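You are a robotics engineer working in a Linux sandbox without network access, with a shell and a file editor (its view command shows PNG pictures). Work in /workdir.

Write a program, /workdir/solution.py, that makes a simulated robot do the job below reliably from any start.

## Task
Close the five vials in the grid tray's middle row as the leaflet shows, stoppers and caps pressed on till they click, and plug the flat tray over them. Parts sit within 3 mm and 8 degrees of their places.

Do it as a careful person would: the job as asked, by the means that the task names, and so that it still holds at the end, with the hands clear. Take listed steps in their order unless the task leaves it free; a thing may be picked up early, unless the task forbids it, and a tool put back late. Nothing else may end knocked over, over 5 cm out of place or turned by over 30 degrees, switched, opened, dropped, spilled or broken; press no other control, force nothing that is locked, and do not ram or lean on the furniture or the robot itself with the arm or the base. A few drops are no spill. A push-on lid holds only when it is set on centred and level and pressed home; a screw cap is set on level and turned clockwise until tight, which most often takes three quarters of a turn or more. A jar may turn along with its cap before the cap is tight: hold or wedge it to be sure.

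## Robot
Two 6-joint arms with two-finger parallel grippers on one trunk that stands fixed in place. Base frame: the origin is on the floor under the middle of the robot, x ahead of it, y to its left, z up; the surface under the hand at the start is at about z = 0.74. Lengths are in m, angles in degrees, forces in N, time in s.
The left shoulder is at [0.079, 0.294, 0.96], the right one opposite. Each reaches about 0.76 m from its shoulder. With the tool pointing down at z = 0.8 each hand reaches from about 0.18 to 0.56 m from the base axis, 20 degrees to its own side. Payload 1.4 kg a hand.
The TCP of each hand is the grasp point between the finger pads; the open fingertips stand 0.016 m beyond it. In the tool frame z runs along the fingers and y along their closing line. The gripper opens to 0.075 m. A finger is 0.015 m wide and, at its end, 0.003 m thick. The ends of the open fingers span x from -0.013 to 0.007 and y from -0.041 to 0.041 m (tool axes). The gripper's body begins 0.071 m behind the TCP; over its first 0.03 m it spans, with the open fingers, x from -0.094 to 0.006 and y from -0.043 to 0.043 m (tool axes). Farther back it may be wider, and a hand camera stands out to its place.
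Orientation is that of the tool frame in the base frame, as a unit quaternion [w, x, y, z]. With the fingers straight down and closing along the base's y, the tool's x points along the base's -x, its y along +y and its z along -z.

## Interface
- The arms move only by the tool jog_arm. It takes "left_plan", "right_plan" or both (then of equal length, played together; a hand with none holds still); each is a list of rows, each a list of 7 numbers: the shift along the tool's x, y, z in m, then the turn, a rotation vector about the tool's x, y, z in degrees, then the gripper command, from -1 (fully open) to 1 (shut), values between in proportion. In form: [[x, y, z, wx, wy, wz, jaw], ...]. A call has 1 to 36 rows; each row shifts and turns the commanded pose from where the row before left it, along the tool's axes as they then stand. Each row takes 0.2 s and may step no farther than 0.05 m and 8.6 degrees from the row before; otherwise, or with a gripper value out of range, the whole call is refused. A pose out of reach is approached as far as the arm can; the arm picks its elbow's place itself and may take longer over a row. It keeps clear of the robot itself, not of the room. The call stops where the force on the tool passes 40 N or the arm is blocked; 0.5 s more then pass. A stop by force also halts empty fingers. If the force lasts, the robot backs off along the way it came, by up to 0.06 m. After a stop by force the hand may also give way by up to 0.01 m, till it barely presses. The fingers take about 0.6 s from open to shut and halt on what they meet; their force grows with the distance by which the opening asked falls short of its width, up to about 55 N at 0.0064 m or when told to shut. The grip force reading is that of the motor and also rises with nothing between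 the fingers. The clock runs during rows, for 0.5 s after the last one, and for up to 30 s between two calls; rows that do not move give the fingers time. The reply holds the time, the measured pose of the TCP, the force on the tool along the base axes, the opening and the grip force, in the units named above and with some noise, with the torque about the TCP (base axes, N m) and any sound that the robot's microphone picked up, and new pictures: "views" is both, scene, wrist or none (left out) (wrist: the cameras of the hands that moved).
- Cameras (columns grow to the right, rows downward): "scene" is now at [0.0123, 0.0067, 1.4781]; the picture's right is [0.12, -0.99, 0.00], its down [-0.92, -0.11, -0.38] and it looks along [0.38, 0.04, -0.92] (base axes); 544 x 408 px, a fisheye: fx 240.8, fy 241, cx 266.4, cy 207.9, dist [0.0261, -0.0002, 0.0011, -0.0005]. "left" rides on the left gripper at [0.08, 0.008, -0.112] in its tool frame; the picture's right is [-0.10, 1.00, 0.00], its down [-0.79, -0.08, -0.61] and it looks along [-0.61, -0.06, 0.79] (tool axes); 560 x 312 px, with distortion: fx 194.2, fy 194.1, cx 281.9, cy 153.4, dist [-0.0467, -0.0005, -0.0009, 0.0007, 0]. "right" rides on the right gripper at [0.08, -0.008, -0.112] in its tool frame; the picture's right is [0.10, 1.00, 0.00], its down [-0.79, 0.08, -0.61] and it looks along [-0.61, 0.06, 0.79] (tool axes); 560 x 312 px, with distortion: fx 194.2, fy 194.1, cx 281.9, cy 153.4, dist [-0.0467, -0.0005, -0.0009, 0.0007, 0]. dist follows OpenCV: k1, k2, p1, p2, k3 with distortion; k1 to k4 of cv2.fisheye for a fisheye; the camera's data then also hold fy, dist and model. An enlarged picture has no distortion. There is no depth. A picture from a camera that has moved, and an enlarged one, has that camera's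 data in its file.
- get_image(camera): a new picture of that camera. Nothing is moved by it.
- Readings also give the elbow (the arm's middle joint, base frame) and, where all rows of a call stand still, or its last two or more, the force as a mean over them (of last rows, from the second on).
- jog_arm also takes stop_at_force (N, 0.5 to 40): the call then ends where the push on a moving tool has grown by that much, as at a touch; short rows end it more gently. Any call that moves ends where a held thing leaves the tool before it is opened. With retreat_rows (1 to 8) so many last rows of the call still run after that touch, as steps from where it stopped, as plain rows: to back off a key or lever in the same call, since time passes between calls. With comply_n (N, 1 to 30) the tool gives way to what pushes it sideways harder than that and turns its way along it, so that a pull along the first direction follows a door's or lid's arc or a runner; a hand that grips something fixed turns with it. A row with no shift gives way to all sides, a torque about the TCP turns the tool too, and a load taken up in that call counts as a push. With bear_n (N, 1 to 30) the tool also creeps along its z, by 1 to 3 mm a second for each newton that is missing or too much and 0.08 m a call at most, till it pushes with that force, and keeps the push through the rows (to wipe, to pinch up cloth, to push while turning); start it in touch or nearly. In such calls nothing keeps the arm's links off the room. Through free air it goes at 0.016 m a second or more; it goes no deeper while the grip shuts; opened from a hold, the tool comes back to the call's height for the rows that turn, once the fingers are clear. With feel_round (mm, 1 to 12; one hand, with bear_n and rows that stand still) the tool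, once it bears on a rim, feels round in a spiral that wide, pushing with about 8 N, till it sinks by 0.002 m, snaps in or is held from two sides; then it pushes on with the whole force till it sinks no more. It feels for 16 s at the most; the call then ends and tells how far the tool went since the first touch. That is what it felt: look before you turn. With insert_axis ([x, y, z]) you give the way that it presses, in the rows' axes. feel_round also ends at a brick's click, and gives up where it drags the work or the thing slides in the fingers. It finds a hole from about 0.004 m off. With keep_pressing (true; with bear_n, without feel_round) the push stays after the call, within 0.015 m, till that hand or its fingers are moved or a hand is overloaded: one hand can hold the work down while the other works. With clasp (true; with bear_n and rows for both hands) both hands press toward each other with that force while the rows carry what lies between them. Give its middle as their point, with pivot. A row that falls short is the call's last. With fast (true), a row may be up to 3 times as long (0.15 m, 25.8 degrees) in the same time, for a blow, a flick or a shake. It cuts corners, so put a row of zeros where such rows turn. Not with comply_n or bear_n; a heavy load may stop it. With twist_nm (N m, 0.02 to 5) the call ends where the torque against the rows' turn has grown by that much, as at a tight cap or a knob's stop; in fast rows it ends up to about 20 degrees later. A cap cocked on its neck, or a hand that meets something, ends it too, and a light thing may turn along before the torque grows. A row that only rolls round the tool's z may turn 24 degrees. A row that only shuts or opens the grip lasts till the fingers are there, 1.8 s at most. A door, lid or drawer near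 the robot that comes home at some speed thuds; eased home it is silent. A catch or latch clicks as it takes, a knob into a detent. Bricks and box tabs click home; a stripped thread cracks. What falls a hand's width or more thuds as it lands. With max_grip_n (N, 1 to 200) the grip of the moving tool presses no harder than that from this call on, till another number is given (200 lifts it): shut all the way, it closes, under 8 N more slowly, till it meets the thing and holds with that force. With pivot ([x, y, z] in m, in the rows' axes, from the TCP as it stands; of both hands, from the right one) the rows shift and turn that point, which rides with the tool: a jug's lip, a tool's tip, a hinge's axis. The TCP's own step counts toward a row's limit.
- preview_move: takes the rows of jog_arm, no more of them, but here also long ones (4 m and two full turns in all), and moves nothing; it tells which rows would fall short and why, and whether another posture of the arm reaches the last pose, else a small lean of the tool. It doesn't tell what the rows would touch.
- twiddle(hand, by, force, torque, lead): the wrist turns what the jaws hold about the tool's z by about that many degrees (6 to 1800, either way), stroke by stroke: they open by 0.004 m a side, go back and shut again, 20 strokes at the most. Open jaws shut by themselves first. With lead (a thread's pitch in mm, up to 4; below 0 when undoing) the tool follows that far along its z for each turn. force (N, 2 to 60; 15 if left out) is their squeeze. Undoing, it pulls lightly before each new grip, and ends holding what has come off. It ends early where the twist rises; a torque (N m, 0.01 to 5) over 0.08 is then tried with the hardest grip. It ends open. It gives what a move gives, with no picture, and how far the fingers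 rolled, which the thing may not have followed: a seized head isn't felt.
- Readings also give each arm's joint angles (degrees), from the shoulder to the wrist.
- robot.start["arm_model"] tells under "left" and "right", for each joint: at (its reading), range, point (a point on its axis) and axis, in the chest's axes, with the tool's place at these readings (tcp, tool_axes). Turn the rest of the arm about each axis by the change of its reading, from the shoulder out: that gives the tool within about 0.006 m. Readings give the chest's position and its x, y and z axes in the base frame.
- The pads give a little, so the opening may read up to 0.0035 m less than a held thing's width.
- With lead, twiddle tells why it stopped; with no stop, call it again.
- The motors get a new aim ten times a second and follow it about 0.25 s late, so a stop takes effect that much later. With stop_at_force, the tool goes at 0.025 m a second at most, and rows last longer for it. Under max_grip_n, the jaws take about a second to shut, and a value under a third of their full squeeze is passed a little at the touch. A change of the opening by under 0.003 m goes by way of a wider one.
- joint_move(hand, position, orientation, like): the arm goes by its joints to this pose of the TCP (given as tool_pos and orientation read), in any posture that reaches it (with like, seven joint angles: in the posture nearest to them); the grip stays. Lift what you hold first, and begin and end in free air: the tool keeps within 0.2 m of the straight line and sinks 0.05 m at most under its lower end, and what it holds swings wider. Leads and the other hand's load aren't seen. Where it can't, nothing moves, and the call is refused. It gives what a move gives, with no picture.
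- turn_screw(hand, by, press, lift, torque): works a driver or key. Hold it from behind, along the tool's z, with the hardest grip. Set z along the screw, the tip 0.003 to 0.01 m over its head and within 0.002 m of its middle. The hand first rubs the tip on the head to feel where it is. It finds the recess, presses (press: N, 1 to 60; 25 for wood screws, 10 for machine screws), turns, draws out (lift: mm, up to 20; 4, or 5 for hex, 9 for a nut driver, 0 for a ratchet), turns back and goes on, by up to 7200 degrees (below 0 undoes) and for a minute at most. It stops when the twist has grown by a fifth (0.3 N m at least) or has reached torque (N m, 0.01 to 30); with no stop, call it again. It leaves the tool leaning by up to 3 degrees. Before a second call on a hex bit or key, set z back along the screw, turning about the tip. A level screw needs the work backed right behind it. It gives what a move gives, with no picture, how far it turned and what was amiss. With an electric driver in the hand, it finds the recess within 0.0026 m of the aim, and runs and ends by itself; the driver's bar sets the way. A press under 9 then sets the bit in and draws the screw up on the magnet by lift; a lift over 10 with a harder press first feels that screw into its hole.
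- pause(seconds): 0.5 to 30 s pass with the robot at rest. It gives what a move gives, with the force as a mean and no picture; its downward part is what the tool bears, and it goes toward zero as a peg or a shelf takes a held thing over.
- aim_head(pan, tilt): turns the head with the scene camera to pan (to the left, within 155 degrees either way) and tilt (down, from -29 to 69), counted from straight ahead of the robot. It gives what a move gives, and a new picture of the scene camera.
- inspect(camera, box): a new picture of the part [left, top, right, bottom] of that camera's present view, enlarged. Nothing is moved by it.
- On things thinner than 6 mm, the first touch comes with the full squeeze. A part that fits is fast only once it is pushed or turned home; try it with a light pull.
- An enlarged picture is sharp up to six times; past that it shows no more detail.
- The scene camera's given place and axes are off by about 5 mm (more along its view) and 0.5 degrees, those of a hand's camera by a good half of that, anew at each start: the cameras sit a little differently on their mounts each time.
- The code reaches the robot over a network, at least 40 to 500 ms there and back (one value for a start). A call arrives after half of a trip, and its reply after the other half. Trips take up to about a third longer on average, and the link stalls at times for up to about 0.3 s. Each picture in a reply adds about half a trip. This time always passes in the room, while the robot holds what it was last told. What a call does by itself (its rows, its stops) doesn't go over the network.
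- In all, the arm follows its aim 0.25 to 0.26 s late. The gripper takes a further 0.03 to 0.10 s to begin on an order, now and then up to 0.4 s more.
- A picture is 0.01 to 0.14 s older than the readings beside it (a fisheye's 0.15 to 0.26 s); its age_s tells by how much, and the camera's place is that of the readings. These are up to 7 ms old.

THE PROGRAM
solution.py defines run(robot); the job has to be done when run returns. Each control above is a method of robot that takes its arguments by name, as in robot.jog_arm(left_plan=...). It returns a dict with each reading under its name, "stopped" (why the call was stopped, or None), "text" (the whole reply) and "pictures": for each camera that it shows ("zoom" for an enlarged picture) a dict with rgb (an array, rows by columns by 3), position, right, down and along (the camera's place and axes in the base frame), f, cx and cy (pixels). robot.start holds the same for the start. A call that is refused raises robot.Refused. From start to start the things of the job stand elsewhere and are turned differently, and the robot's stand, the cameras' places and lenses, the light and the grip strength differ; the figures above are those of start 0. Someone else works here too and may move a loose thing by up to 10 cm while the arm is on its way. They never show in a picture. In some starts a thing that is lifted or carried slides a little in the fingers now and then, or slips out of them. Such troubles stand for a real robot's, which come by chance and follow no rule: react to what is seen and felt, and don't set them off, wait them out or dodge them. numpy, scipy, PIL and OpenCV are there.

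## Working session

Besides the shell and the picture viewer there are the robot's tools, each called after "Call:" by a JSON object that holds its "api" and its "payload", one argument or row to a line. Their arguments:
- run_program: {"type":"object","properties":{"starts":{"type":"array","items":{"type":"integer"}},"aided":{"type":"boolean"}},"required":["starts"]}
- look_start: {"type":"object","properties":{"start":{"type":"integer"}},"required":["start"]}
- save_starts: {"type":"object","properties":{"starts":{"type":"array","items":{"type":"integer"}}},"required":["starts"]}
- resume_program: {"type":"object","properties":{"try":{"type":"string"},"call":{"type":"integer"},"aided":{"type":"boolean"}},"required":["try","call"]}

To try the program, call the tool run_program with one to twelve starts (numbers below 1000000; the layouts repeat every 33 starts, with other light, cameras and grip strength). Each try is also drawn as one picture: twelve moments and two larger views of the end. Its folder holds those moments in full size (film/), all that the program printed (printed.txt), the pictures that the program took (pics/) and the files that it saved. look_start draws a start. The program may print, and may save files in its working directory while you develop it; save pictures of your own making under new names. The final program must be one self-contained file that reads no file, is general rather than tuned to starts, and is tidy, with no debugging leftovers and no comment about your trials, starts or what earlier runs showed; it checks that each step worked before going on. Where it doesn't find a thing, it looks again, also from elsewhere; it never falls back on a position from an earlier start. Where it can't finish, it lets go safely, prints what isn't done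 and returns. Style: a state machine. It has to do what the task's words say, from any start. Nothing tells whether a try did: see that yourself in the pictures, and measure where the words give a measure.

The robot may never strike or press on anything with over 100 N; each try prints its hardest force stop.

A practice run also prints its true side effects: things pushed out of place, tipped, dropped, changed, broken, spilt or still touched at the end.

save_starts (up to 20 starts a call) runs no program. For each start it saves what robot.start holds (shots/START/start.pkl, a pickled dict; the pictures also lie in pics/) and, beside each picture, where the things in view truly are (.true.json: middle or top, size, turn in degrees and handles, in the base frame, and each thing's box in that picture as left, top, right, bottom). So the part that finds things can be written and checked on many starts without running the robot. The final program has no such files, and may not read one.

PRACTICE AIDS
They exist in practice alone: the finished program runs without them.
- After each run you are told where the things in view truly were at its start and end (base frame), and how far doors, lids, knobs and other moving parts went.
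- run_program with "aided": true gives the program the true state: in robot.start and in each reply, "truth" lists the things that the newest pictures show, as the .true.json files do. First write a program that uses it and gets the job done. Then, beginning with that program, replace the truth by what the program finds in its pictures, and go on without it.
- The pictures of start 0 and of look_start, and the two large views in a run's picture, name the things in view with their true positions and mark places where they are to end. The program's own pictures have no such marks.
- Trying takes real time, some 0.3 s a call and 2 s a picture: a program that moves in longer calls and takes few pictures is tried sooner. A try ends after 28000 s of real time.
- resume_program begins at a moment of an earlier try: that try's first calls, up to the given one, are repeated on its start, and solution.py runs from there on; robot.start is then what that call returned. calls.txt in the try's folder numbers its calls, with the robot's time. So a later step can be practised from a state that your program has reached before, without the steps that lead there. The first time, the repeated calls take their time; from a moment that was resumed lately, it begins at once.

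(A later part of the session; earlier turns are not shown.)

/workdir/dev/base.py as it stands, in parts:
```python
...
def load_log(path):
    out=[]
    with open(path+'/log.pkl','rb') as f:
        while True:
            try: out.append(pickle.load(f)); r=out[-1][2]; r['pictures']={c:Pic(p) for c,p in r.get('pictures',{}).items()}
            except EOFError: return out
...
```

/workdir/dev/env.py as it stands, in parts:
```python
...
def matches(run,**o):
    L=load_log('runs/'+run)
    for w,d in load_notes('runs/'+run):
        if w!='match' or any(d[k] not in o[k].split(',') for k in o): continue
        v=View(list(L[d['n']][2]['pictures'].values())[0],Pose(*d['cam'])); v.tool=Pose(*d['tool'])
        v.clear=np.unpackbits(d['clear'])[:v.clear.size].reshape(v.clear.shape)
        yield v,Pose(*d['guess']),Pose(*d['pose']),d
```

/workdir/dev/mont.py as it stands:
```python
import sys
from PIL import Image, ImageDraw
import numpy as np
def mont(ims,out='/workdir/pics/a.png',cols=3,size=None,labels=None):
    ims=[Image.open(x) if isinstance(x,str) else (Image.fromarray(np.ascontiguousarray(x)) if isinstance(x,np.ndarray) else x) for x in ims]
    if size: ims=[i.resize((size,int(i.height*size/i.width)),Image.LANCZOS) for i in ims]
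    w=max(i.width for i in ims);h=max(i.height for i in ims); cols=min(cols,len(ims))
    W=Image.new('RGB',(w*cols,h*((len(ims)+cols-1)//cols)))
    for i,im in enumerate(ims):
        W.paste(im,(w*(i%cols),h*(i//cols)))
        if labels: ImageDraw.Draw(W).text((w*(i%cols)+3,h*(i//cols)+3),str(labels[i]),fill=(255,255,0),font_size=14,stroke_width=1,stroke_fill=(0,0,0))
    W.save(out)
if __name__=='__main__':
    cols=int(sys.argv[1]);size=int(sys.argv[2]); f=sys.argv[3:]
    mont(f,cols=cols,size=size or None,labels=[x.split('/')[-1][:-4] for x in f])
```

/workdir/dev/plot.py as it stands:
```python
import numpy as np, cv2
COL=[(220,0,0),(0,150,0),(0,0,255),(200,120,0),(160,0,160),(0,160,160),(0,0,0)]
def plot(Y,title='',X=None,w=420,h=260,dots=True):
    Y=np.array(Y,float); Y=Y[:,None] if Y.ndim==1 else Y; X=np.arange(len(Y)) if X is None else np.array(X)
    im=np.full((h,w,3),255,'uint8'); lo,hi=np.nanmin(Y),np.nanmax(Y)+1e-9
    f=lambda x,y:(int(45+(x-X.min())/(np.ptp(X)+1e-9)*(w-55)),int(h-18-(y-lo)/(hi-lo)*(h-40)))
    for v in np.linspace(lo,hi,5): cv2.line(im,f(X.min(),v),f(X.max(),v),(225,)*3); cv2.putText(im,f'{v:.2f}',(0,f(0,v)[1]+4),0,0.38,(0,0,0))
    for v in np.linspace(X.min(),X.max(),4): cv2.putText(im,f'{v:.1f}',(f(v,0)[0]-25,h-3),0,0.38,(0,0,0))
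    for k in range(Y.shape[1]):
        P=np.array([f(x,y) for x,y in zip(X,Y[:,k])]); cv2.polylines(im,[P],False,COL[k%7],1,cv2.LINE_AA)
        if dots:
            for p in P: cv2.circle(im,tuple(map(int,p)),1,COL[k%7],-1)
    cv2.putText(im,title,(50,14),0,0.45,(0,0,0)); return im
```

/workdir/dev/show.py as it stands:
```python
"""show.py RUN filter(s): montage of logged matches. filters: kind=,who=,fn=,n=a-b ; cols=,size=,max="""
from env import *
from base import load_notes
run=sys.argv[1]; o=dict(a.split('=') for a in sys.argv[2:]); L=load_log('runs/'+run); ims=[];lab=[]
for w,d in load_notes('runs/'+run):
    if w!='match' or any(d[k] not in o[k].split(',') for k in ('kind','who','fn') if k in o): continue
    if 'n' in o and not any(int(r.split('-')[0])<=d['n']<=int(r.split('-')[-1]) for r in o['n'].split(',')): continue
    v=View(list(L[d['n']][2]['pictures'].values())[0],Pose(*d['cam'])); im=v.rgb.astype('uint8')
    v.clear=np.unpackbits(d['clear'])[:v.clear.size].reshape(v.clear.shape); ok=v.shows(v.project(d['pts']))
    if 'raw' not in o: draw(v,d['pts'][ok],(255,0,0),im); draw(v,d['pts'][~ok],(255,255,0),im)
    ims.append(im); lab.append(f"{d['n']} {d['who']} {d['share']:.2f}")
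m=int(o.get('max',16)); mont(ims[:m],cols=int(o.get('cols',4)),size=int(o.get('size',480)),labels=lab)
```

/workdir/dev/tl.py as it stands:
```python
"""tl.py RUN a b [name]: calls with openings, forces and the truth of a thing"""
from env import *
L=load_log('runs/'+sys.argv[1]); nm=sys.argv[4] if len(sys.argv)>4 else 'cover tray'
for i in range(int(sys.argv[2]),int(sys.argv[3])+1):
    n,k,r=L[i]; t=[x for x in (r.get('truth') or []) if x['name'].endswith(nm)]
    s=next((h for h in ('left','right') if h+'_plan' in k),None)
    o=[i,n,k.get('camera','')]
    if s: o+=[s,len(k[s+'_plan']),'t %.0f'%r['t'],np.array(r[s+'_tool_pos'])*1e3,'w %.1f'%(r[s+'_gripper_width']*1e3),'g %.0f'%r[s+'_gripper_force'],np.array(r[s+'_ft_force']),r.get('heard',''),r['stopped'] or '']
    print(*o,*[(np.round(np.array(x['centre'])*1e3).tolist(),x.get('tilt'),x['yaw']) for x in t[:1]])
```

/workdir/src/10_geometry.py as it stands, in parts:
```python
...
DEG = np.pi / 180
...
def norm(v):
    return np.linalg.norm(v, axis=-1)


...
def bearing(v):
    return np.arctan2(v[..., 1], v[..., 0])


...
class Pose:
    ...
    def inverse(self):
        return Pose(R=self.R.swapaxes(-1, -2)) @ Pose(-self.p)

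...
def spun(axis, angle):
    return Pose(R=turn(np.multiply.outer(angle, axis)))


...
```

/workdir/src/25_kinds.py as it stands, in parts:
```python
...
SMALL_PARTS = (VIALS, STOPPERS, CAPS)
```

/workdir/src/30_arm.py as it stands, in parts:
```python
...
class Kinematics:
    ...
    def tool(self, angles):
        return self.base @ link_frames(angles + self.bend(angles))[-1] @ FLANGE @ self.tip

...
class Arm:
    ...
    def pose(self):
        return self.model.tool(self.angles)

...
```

View /workdir/pics/a.png

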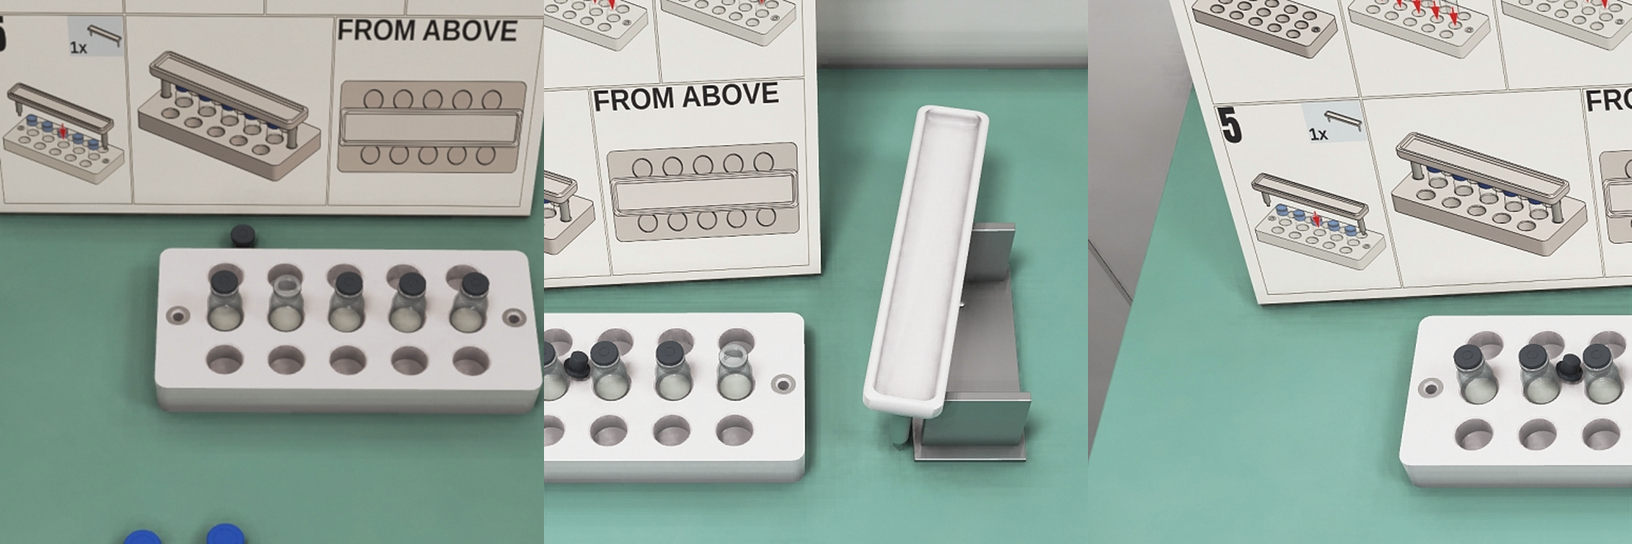

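```bash
cd /workdir && cat > dev/t31.py <<'EOF'
"""t31.py RUN a-b : believed vs true place of the held part relative to the tray (mm, base axes)"""
from env import *
run=sys.argv[1]; a,b=map(int,sys.argv[2].split('-')); L=load_log('runs/'+run)
M=[m for m in matches(run) if a<=m[3]['n']<=b]
for (v,g,p,d),nx in zip(M,M[1:]):
    if d['fn']!='sight_held' or nx[3]['fn']!='sight_tray': continue
    K={k.name:k for k in SMALL_PARTS}[d['kind']]; T=(L[d['n']][2].get('truth') or [])+(L[nx[3]['n']][2].get('truth') or [])
    tr=[t for t in T if 'grid tray' in t['name']]; c=p(K.shape.centre); rel=c-nx[2].p
    if not tr: continue
    o=np.array(tr[0]['centre'])+Z*.014
    t=min([t for t in T if t['name'].endswith(K.name)],key=lambda t:norm(t['centre']-o-rel),default=None)
    vv=min([t for t in T if t['name'].endswith('vial')],key=lambda t:norm(t['centre']-o-rel),default=None)
    print(d['n'],d['who'],'bel',rel*1e3,'true',t and (t['centre']-o)*1e3,t and t.get('tilt'),'vial',vv and (vv['centre']-o)*1e3,vv and vv.get('tilt'),'tray',nx[2].p*1e3,'%.1f'%(nx[2].tilt/DEG),round(nx[3]['share'],2),'held',(v.tool.inverse@p).p*1e3)
EOF
python3 dev/t31.py 024_start13 560-700;  python3 dev/t31.py 024_start13 400-520; grep errors runs/024_start13/printed.txt; python3 dev/show.py 024_start13 fn=sight_resting,sight_held,sight_seated n=565,575,587,595,684,705 cols=3 size=560; python3 dev/tl.py 024_start13 566 576 xx
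```

```text
578 carry bel [ 3.   1.8 63.8] true [ 2.  1. 64.] 5 vial [0. 0. 8.] 0 tray [552.7 131.1 767.2] 0.3 0.83 held [ 5.4  0.5 21.8]
581 align bel [ 1.5  2.  48.1] true [ 0.  2. 49.] 3 vial [0. 0. 8.] 0 tray [552.  128.7 766.9] 0.4 0.84 held [ 5.1  0.5 22.3]
587 align bel [-0.8  0.4 42.8] true [-2.  1. 44.] 3 vial [0. 0. 8.] 0 tray [552.5 128.9 767.1] 0.4 0.82 held [ 4.8  0.4 22.7]
595 insert bel [-0.2  0.3 37.6] true [-2.  1. 39.] 3 vial [ 1. -1.  8.] 0 tray [552.3 129.7 765.8] 0.3 0.83 held [ 4.5  0.4 23.2]
599 align bel [-0.4  0.9 41.1] true [-2.  2. 42.] 4 vial [ 0. -1.  8.] 0 tray [552.6 128.3 767.9] 0.4 0.8 held [ 4.4  0.4 23.4]
602 align bel [-0.7  0.6 42.3] true [-2.  2. 44.] 4 vial [ 0. -1.  8.] 0 tray [552.9 128.4 768.2] 0.4 0.82 held [ 4.2  0.4 23.7]
612 insert bel [ 1.7 -0.3 36.8] true [ 0.  1. 38.] 4 vial [ 1. -1.  8.] 0 tray [552.3 128.8 766.4] 0.3 0.8 held [ 4.1  0.4 23.7]
616 align bel [-0.4  0.2 39.8] true [-2.  2. 42.] 4 vial [ 0. -1.  8.] 0 tray [552.9 128.9 768.4] 0.3 0.83 held [ 4.   0.4 24. ]
625 align bel [-0.   2.2 45.7] true [-2.  4. 48.] 4 vial [ 0. -1.  8.] 0 tray [552.8 129.5 767.6] 0.3 0.84 held [ 3.8  0.4 24.3]
636 insert bel [ 0.6  0.8 36.7] true [-1.  3. 38.] 4 vial [ 0. -1.  8.] 1 tray [551.8 129.9 765.8] 0.3 0.81 held [ 3.7  0.3 24.4]
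640 align bel [-0.   0.8 42.1] true [-2.  3. 44.] 4 vial [ 0. -1.  8.] 0 tray [552.9 129.4 767.9] 0.3 0.8 held [ 3.7  0.3 24.5]
649 align bel [-0.2  1.3 44.2] true [-2.  3. 46.] 4 vial [ 0. -1.  8.] 0 tray [552.8 128.8 767.6] 0.4 0.82 held [ 3.6  0.3 24.6]
659 insert bel [ 0.9 -1.1 36.1] true [-1.  1. 38.] 4 vial [ 0. -1.  8.] 1 tray [551.9 128.9 766.2] 0.3 0.8 held [ 3.6  0.2 24.7]
663 align bel [-1.7 -0.6 39. ] true [-4.  2. 41.] 4 vial [ 0. -1.  8.] 0 tray [553.4 130.8 768.5] 0.4 0.82 held [ 3.3  0.3 25.1]
672 align bel [ 1.6  2.9 43.5] true [ 0.  6. 46.] 5 vial [ 0. -1.  8.] 0 tray [553.  129.2 768.2] 0.2 0.79 held [ 3.2  0.2 25.3]
684 insert bel [ 2.4  1.2 35.8] true [ 0.  4. 38.] 5 vial [ 1. -1.  8.] 0 tray [551.6 129.2 765.3] 0.2 0.81 held [ 3.1  0.4 25.3]
407 align bel [ 0.5 90.7 44.7] true [-1. 91. 46.] 1 vial [-1. 88.  8.] 0 tray [552.3 129.8 767.7] 0.1 0.89 held [ 6.6 -0.1 23. ]
416 insert bel [ 2.2 89.5 37.5] true [ 1. 90. 38.] 0 vial [ 0. 88.  8.] 1 tray [551.6 129.5 766.4] 0.2 0.87 held [ 6.4 -0.2 23.2]
420 align bel [-0.1 89.5 41.5] true [-2. 90. 43.] 0 vial [-1. 87.  8.] 0 tray [552.3 129.9 767.8] 0.2 0.87 held [ 6.3 -0.1 23.4]
426 align bel [ 0.7 89.3 45.9] true [-1. 90. 47.] 0 vial [-1. 87.  8.] 0 tray [551.6 129.1 767.7] 0.2 0.9 held [ 6.2 -0.2 23.5]
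435 insert bel [ 1.6 88.6 37.4] true [ 0. 89. 38.] 0 vial [ 0. 87.  8.] 1 tray [551.4 129.1 766.4] 0.2 0.89 held [ 6.2 -0.2 23.5]
439 align bel [ 0.2 86.7 40.7] true [-2. 88. 42.] 0 vial [ 0. 87.  8.] 0 tray [552.1 129.3 768.1] 0.1 0.89 held [ 5.9 -0.2 24. ]
444 align bel [-0.7 88.2 44.4] true [-2. 90. 46.] 0 vial [ 0. 87.  8.] 0 tray [552.5 131.  767.9] 0.1 0.88 held [ 5.7 -0.2 24.3]
455 insert bel [ 1.6 89.3 37.1] true [-1. 91. 38.] 0 vial [ 0. 87.  8.] 1 tray [551.5 130.8 765.8] 0.2 0.88 held [ 5.8 -0.2 24.2]
459 align bel [ 0.  89.8 39.8] true [-2. 91. 41.] 0 vial [ 0. 87.  8.] 0 tray [552.1 129.  768. ] 0.1 0.87 held [ 5.7 -0.2 24.4]
462 align bel [ 1.2 88.  44. ] true [-1. 90. 45.] 1 vial [ 0. 87.  8.] 0 tray [551.8 129.2 767.6] 0.0 0.89 held [ 5.6 -0.2 24.5]
472 insert bel [ 2.2 87.2 36.4] true [ 0. 89. 38.] 1 vial [ 1. 87.  8.] 1 tray [551.3 129.9 766.2] 0.2 0.89 held [ 5.4 -0.3 24.8]
476 align bel [-0.3 87.3 40.5] true [-2. 89. 42.] 1 vial [ 0. 87.  8.] 0 tray [552.3 129.6 768.1] 0.1 0.87 held [ 5.3 -0.1 25.1]
481 align bel [ 2.1 88.  45.8] true [ 0. 91. 48.] 1 vial [ 0. 87.  8.] 0 tray [552.1 131.1 767.5] 0.1 0.89 held [ 5.  -0.1 25.5]
492 insert bel [ 2.9 89.5 36.2] true [ 0. 92. 38.] 1 vial [ 1. 88.  8.] 1 tray [551.3 130.1 765.5] 0.2 0.88 held [ 4.9 -0.2 25.6]
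496 align bel [ 1.1 88.7 41. ] true [-1. 92. 43.] 2 vial [ 0. 88.  8.] 0 tray [551.8 129.2 767.8] 0.1 0.9 held [ 5.  -0.1 25.5]
500 align bel [-0.7 88.6 43.9] true [-3. 92. 47.] 2 vial [ 0. 88.  8.] 0 tray [551.9 129.3 768. ] 0.1 0.88 held [ 4.6 -0.1 26.2]
511 insert bel [-0.4 87.7 35.8] true [-3. 91. 38.] 2 vial [ 0. 87.  8.] 0 tray [551.3 129.6 765.8] 0.2 0.9 held [ 4.5 -0.5 26.1]
   errors [ 0.1 -1.2  0.3 -3.7  0.3  0.2  0.2 -0.1 -0.1 -0.1 -0.6] [-7.2 -2.1  0.3] mount [ 1.7 -4.  -0.4]
   errors [-0.6 -0.1 -0.1 -0.2  2.1 -0.5 -0.5 -0.   0.1 -0.1 -0.4] [ 8.  -2.4 -0.5] mount [-1.3 -0.2 -0.2]
566 jog_arm  left 2 t 666 [452.1 156.  756.3] w 33.2 g 0 [0.8 0.8 3.5]  
567 jog_arm  left 2 t 667 [451.  158.5 755.3] w 33.2 g 0 [-0.2 -0.3  2.1]  
568 jog_arm  left 2 t 668 [450.6 158.1 754.2] w 33.2 g 0 [-2.2  0.7  3.1]  
569 jog_arm  left 2 t 669 [450.6 157.6 754.3] w 33.2 g 0 [-0.2  0.   0.3]  
570 jog_arm  left 2 t 670 [451.6 155.9 755. ] w 33.2 g 0 [-1.8  1.2  1.9]  
571 jog_arm  left 2 t 671 [451.6 156.  755.1] w 33.2 g 0 [ 0.8 -0.2  0.7]  
572 jog_arm  left 2 t 672 [451.1 158.  754.7] w 33.2 g 0 [ 3.4 -1.9 -0.1]  
573 jog_arm  left 2 t 673 [450.9 157.6 754.5] w 33.2 g 0 [-0.9  0.   0.4]  
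574 jog_arm  left 3 t 674 [452.5 156.3 755.5] w 17.5 g 28 [0.4 0.2 1. ]  
575 inspect left
576 jog_arm  left 4 t 676 [452.9 155.  773.3] w 17.5 g 28 [ 0.9 -0.7 -3.6]  
```

View /workdir/pics/a.png

```text
The path /workdir/pics/a.png does not exist. Please provide a valid path.
```

```bash
cd /workdir && python3 dev/show.py 024_start13 fn=sight_resting,sight_held,sight_seated n=561,565,575,587,684,705 cols=3 size=560; for s in 6 8 9 11 12 13 15 17 18 19; do echo "start $s"; grep -A4 'PICK stopper' runs/024_start$s/printed.txt | grep held | cut -c5-70; done
```

```text
start 6
#337 held [0.2 0.6 1.2] [-0.1  0.2 -0.3] tilt 0.7 0.97 74
#395 held [0.7 1.5 0.8] [ 9.4 -5.3 -0. ] tilt 10.3 0.8 57
#532 held [0.5 0.2 0.5] [ 0.3 -0.3 -0.1] tilt 0.4 0.91 68
#650 held [0.4 0.3 0.8] [ 0.1 -0.2  0.1] tilt 0.3 1.0 77
#720 held [ 0.5 -0.2  2.2] [-0.2  0.3  0.1] tilt 0.9 1.0 82
start 8
#355 held [0.9 0.5 1.3] [-0.4  0.4 -0. ] tilt 0.9 0.97 75
#415 held [ 0.3 -0.3  0.3] [ 0.1 -0.  -0.2] tilt 0.5 0.99 72
#548 held [0.2 0.2 2. ] [0.  0.1 0.1] tilt 0.4 1.0 83
#612 held [ 0.5 -0.   0. ] [ 0.1  1.1 -0. ] tilt 1.5 1.0 78
#669 held [ 0.4 -0.   0.5] [-0.2  0.3  0. ] tilt 1.0 1.0 77
start 9
#340 held [ 0.6 -0.4  1.2] [ 0.1  0.3 -0. ] tilt 0.8 0.99 74
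#403 held [0.6 0.6 1.4] [ 1.6 -1.   0.1] tilt 1.6 0.73 53
#486 held [-0.1  0.7 -0.3] [6.2 2.2 0.1] tilt 6.5 0.77 53
#568 held [-0.3  0.7 -0.5] [5.7 3.2 0. ] tilt 6.5 0.72 48
#668 held [ 0.1 -0.1  0.9] [ 0.1 -0.  -0.3] tilt 0.7 1.0 78
start 11
#335 held [ 0.2 -0.6  0.5] [-0.7 -0.2 -0.1] tilt 0.5 0.84 61
#393 held [-0.1  0.1  0.2] [ 0.1 -0.2 -0.1] tilt 0.5 0.97 74
#452 held [-0.1  0.3 -0.2] [0.9 0.1 0.1] tilt 0.7 0.88 66
#566 held [ 0.1 -0.6 -0.2] [-0.8 -0.  -0.1] tilt 0.9 0.95 73
#635 held [0.3 0.5 0.2] [ 0.2 -0.2 -0.1] tilt 0.6 1.0 79
start 12
#348 held [0.2 0.5 0.3] [ 0.3 -0.1  0. ] tilt 0.8 0.97 75
#412 held [ 0.6 -0.4  0.5] [-0.3  0.2  0.2] tilt 0.7 0.97 77
#470 held [-0.1  0.   0.2] [-0.2 -0.1  0.1] tilt 0.1 0.97 76
#555 held [-0.1 -0.1  0. ] [-0.2  0.   0.1] tilt 0.8 1.0 82
#627 held [ 0.5 -0.2  1.1] [-0.1  0.6  0.1] tilt 1.0 1.0 78
start 13
#329 held [ 0.4  1.1 -1. ] [12.8 -2.2 -0.2] tilt 13.0 0.56 45
#392 held [0.5 0.3 0.7] [-0.2  0.2 -0.1] tilt 0.7 0.89 67
#575 held [1.5 0.4 2.5] [-0.   1.1 -0.1] tilt 1.3 0.86 65
#728 held [0.2 0.8 0.6] [ 0.2 -0.1 -0.1] tilt 0.3 0.96 72
#790 held [0.7 0.8 1.4] [ 0.9 -0.6 -0. ] tilt 0.9 0.9 65
start 15
#345 held [ 0.4  1.7 -1.9] [11.  -2.  -0.1] tilt 11.1 0.53 43
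#410 held [0.  0.1 0.8] [-0.3  0.2 -0.1] tilt 0.5 0.97 72
#471 held [0.  1.5 1.2] [ 3.5  0.1 -0.1] tilt 3.6 0.79 56
#544 held [ 0.5 -0.8  3.4] [ 1.1  0.4 -0. ] tilt 1.4 0.67 52
#617 held [-0.5  1.4  1.3] [-0.5  0.1 -0.1] tilt 0.6 0.96 75
start 17
#338 held [ 0.8  0.8 -0.5] [ 6.6 -3.8  0. ] tilt 7.5 0.77 56
#399 held [-0.1 -0.1  0.3] [-0.4 -0.1  0.1] tilt 0.3 0.9 65
#461 held [-0.  -0.1 -0.1] [ 0.3 -0.1 -0. ] tilt 0.2 0.99 74
#520 held [ 0.4  2.2 -1.9] [10.9 -2.1 -0. ] tilt 11.1 0.69 56
#579 held [ 0.3 -0.1 -0. ] [-0.1 -0.4  0.1] tilt 0.4 0.95 75
start 18
#330 held [0.1 1.  0.4] [10.3  2.1 -0. ] tilt 10.4 0.81 54
#415 held [-0.3 -0.9  1.1] [-0.6  0.3  0. ] tilt 0.5 0.83 59
#500 held [0.1 0.3 0.8] [ 0.8 -0.4  0.1] tilt 0.7 0.91 68
#559 held [0.4 0.5 0.6] [ 0.7 -0.3  0. ] tilt 0.6 0.92 69
#626 held [0.1 3.1 2.6] [ 7.9 22.1  0.3] tilt 23.9 0.43 35
start 19
#497 held [ 0.4 -0.2  0.9] [-0.2 -0.2  0.1] tilt 0.4 1.0 79
#558 held [0.1 0.  0.7] [0.1 0.3 0. ] tilt 1.1 1.0 80
#667 held [ 0.1 -0.1  0.5] [-0.2 -0.1  0.1] tilt 0.5 0.99 77
#738 held [-1.2  1.3 -0.5] [12.9 10.8 -0. ] tilt 17.7 0.59 49
```

View /workdir/pics/a.png

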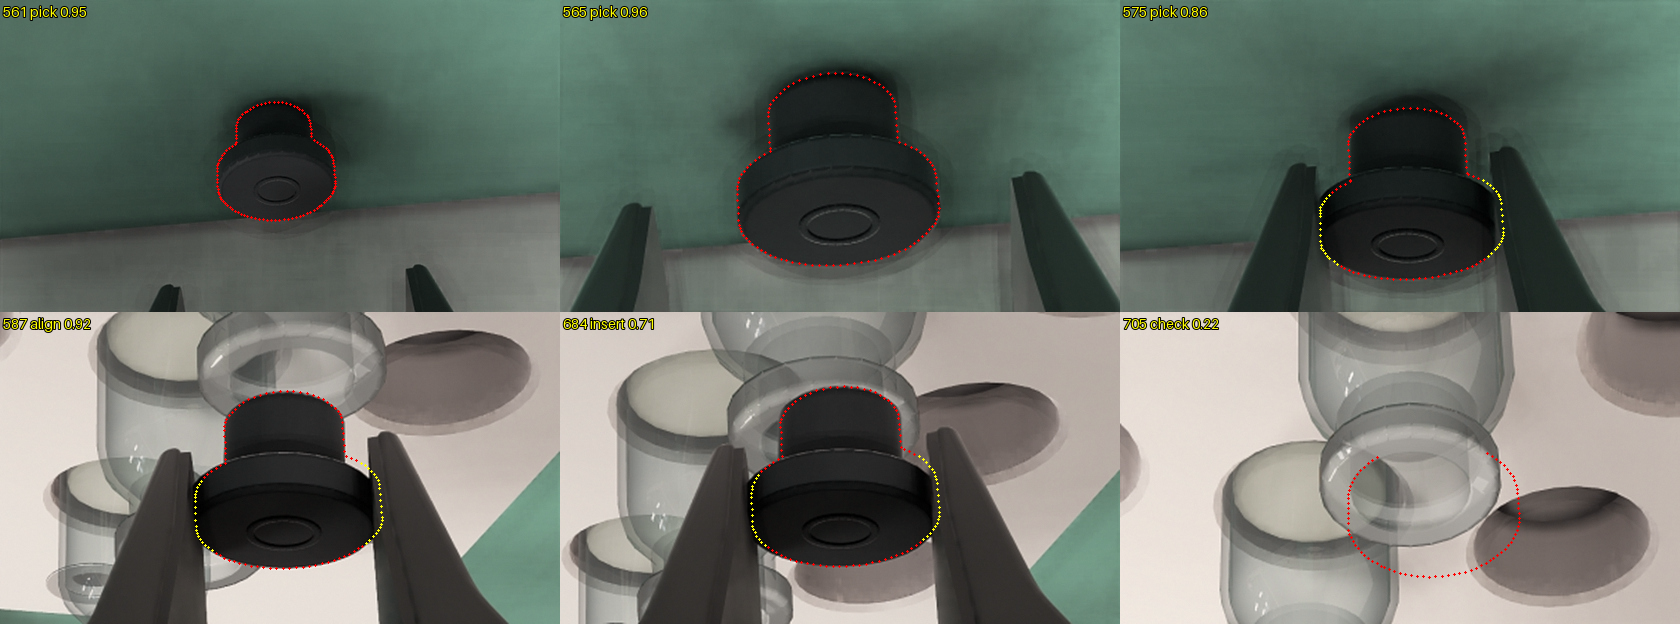

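```bash
cd /workdir && cat > dev/t32.py <<'EOF'
"""t32.py KIND RUNS: per carried part: error of the believed place against truth at the first align (sight frame: along, across, z), drift, attempts"""
from env import *
K={k.name:k for k in SMALL_PARTS}[sys.argv[1]]
def carries(run,K):
    L=load_log('runs/'+run); M=[m for m in matches(run,kind=K.name)]; C=[]
    for (v,g,p,d),nx in zip(M,M[1:]):
        if d['fn']!='sight_held': continue
        if d['who']=='pick': C.append([])
        T=(L[d['n']][2].get('truth') or [])+(L[nx[3]['n']][2].get('truth') or []); true=None
        tr=[t for t in T if 'grid tray' in t['name']]; c=p(K.shape.centre)
        t=min([t for t in T if t['name'].endswith(K.name)],key=lambda t:norm(t['centre']-c),default=None)
        if nx[3]['fn']=='sight_tray' and tr and t and d['who']!='pick': true=t['centre']-(np.array(tr[0]['centre'])+Z*.014)+nx[2].p
        C[-1].append((v,g,p,d,true,t and t.get('tilt',0)))
    return C
if __name__=='__main__':
  for run in sys.argv[2:]:
    for c in carries(run,K):
        A=[e for e in c if e[3]['who'] in('align','carry') and e[4] is not None][:3]
        if not A: continue
        err=np.mean([(p(K.shape.centre)-t)@spun(Z,bearing(p.p-v.pose.p)).R for v,g,p,d,t,_ in A],0)
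        dep=[norm(p(K.shape.centre)-v.pose.p)*1e3 for v,g,p,*_ in c]; d0=norm(c[0][1](K.shape.centre)-c[0][0].pose.p)*1e3
        print(run[9:],c[0][3]['n'],'tries',sum(e[3]['who']=='insert' for e in c),'err',err*1e3,'drift %.1f %.1f'%(dep[3]-d0,dep[-1]-d0),'tilt pick %.0f/%s align %.0f/%s'%(c[0][2].tilt/DEG,c[0][5],A[-1][2].tilt/DEG,A[-1][5]))
EOF
python3 dev/t32.py stopper 024_start{6,8,9,11,12,13,15,17,18,19}
```

```text
6 337 tries 1 err [ 0.2  1.1 -1. ] drift 0.5 0.5 tilt pick 1/0 align 0/1
6 395 tries 4 err [ 0.5  0.4 -1.1] drift 0.6 1.1 tilt pick 10/1 align 0/1
6 532 tries 4 err [ 0.3  0.5 -0.8] drift 0.7 1.4 tilt pick 0/1 align 1/1
6 650 tries 1 err [-0.4  0.5 -0.2] drift 0.1 -0.1 tilt pick 0/1 align 0/1
6 720 tries 1 err [ 0.   0.1 -0.3] drift 1.2 1.4 tilt pick 1/1 align 0/0
8 355 tries 1 err [-0.2  0.3 -0.4] drift 0.6 0.6 tilt pick 1/0 align 0/1
8 415 tries 4 err [ 0.6  0.3 -0.9] drift 0.0 -0.1 tilt pick 0/0 align 0/1
8 548 tries 1 err [ 0.3 -0.7 -0.4] drift 0.2 0.2 tilt pick 0/0 align 0/0
8 612 tries 1 err [ 0.1  0.7 -0.6] drift 0.8 0.8 tilt pick 2/1 align 0/1
8 669 tries 1 err [0.5 0.3 0.1] drift 0.4 0.3 tilt pick 1/0 align 0/1
9 340 tries 1 err [ 0.6  0.8 -1.1] drift 0.5 0.8 tilt pick 1/1 align 1/1
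9 403 tries 2 err [ 0.6 -0.2 -0.7] drift 0.3 0.4 tilt pick 2/1 align 0/1
9 486 tries 1 err [ 0.5  0.1 -0.5] drift 0.3 0.4 tilt pick 6/1 align 1/2
9 568 tries 1 err [ 0.8 -0.  -0.6] drift 0.1 0.2 tilt pick 6/0 align 1/0
9 668 tries 1 err [ 0.7  0.7 -0.9] drift -0.1 0.3 tilt pick 1/0 align 0/0
11 335 tries 1 err [ 2.4  1.  -2. ] drift -0.1 -0.1 tilt pick 1/1 align 0/1
11 393 tries 1 err [ 0.8  0.7 -1.4] drift 0.1 0.3 tilt pick 1/0 align 0/0
11 452 tries 4 err [ 1.2 -0.2 -1.1] drift 0.1 1.2 tilt pick 1/1 align 1/0
11 566 tries 1 err [ 1.5  0.4 -1.3] drift 1.4 1.7 tilt pick 1/0 align 1/0
11 635 tries 1 err [ 1.6 -0.3 -1.1] drift 1.2 1.2 tilt pick 1/0 align 0/0
12 348 tries 1 err [ 0.4  1.1 -1.1] drift 0.1 -0.1 tilt pick 1/0 align 1/1
12 412 tries 1 err [-0.5  1.1 -0.6] drift 0.1 0.2 tilt pick 1/1 align 0/1
12 470 tries 2 err [ 0.1  0.7 -0.6] drift -0.4 -0.4 tilt pick 0/0 align 0/1
12 555 tries 1 err [-0.1 -0.2 -0.6] drift -0.1 -0.3 tilt pick 1/1 align 0/1
12 627 tries 1 err [-0.6  0.9 -0.3] drift 0.1 -0.0 tilt pick 1/1 align 1/1
13 329 tries 1 err [ 0.1  1.2 -0.9] drift 1.3 1.4 tilt pick 13/1 align 0/1
13 392 tries 6 err [ 0.4  1.3 -0.9] drift 1.7 5.4 tilt pick 1/1 align 0/1
13 575 tries 5 err [ 0.3  1.2 -0.8] drift 1.8 4.8 tilt pick 1/3 align 1/3
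13 728 tries 1 err [0.6 0.5 0.2] drift 1.6 1.9 tilt pick 0/1 align 1/1
13 790 tries 2 err [ 0.6  0.3 -0.7] drift 1.7 2.0 tilt pick 1/2 align 1/2
15 345 tries 1 err [ 0.7  0.9 -0.7] drift -0.6 -1.2 tilt pick 11/0 align 0/0
15 410 tries 1 err [ 0.6  0.4 -0.3] drift -0.6 -0.9 tilt pick 1/0 align 0/1
15 471 tries 1 err [ 0.3  0.4 -0.5] drift -0.4 -0.5 tilt pick 4/1 align 0/1
15 544 tries 1 err [-1.  -0.   0.6] drift -0.6 -0.2 tilt pick 1/1 align 1/2
15 617 tries 1 err [-0.8 -0.4  0.7] drift 1.7 1.6 tilt pick 1/1 align 1/2
17 338 tries 1 err [ 0.1  0.  -1.6] drift -0.1 -0.3 tilt pick 8/2 align 0/2
17 399 tries 1 err [ 0.2  0.7 -0.7] drift -0.8 -1.3 tilt pick 0/0 align 0/1
17 461 tries 1 err [-0.6  0.3 -0.5] drift -0.3 -0.7 tilt pick 0/0 align 1/1
17 520 tries 1 err [-0.5  0.4 -0.4] drift -0.8 -1.1 tilt pick 11/0 align 1/1
17 579 tries 1 err [ 1.5 -0.1 -0.7] drift 0.3 0.1 tilt pick 0/1 align 0/1
18 330 tries 1 err [-0.2 -0.5 -0.3] drift -1.2 -1.3 tilt pick 10/0 align 0/1
18 415 tries 2 err [ 0.9 -0.1 -1.1] drift 0.5 0.9 tilt pick 0/0 align 1/0
18 500 tries 1 err [-0.4  0.1 -0.4] drift -1.0 -0.9 tilt pick 1/1 align 0/1
18 559 tries 1 err [ 0.  -0.1 -0.5] drift -0.4 -0.5 tilt pick 1/1 align 0/1
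18 626 tries 1 err [ 1.   0.2 -1.4] drift 0.1 0.0 tilt pick 24/1 align 1/1
19 497 tries 1 err [ 0.8  0.6 -0.7] drift -0.3 -0.9 tilt pick 0/0 align 0/1
19 558 tries 3 err [ 1.6  1.2 -1.2] drift 0.1 -1.0 tilt pick 1/1 align 0/1
19 667 tries 1 err [ 0.5  0.8 -0.3] drift -0.6 -1.0 tilt pick 1/0 align 0/1
19 738 tries 2 err [ 2.   0.3 -0.8] drift -0.5 -1.5 tilt pick 18/0 align 1/1
```

```bash
cd /workdir && wc -l src/* dev/*.py | tail -60
```

```text
   217 src/40_planning.py
   148 src/50_handling.py
   319 src/60_job.py
   117 dev/base.py
    24 dev/c1.py
    11 dev/c2.py
     1 dev/c3.py
    24 dev/e1.py
     6 dev/e2.py
    28 dev/e3.py
    10 dev/e4.py
    63 dev/e_common.py
     9 dev/e_res.py
     9 dev/ed.py
    22 dev/env.py
     5 dev/exp_head.py
    11 dev/job.py
    15 dev/mont.py
   186 dev/old_arm.py
    13 dev/plot.py
    14 dev/retries.py
    12 dev/show.py
    23 dev/smoke.py
    19 dev/snaps.py
    32 dev/t1.py
    17 dev/t10.py
    42 dev/t11.py
    12 dev/t12.py
    13 dev/t13.py
     8 dev/t14.py
    13 dev/t15.py
    21 dev/t16.py
    15 dev/t17.py
    14 dev/t18.py
    19 dev/t19.py
    20 dev/t2.py
    39 dev/t20.py
    18 dev/t21.py
    33 dev/t22.py
    24 dev/t23.py
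    13 dev/t24.py
    24 dev/t25.py
    11 dev/t26.py
    21 dev/t27.py
     4 dev/t28.py
    38 dev/t29.py
    27 dev/t3.py
    21 dev/t30.py
    13 dev/t31.py
    22 dev/t32.py
    11 dev/t4.py
    29 dev/t5.py
    22 dev/t6.py
    43 dev/t7.py
    29 dev/t8.py
    12 dev/t9.py
     9 dev/tl.py
    85 dev/trace.py
    48 dev/trayfit.py
  3285 total
```

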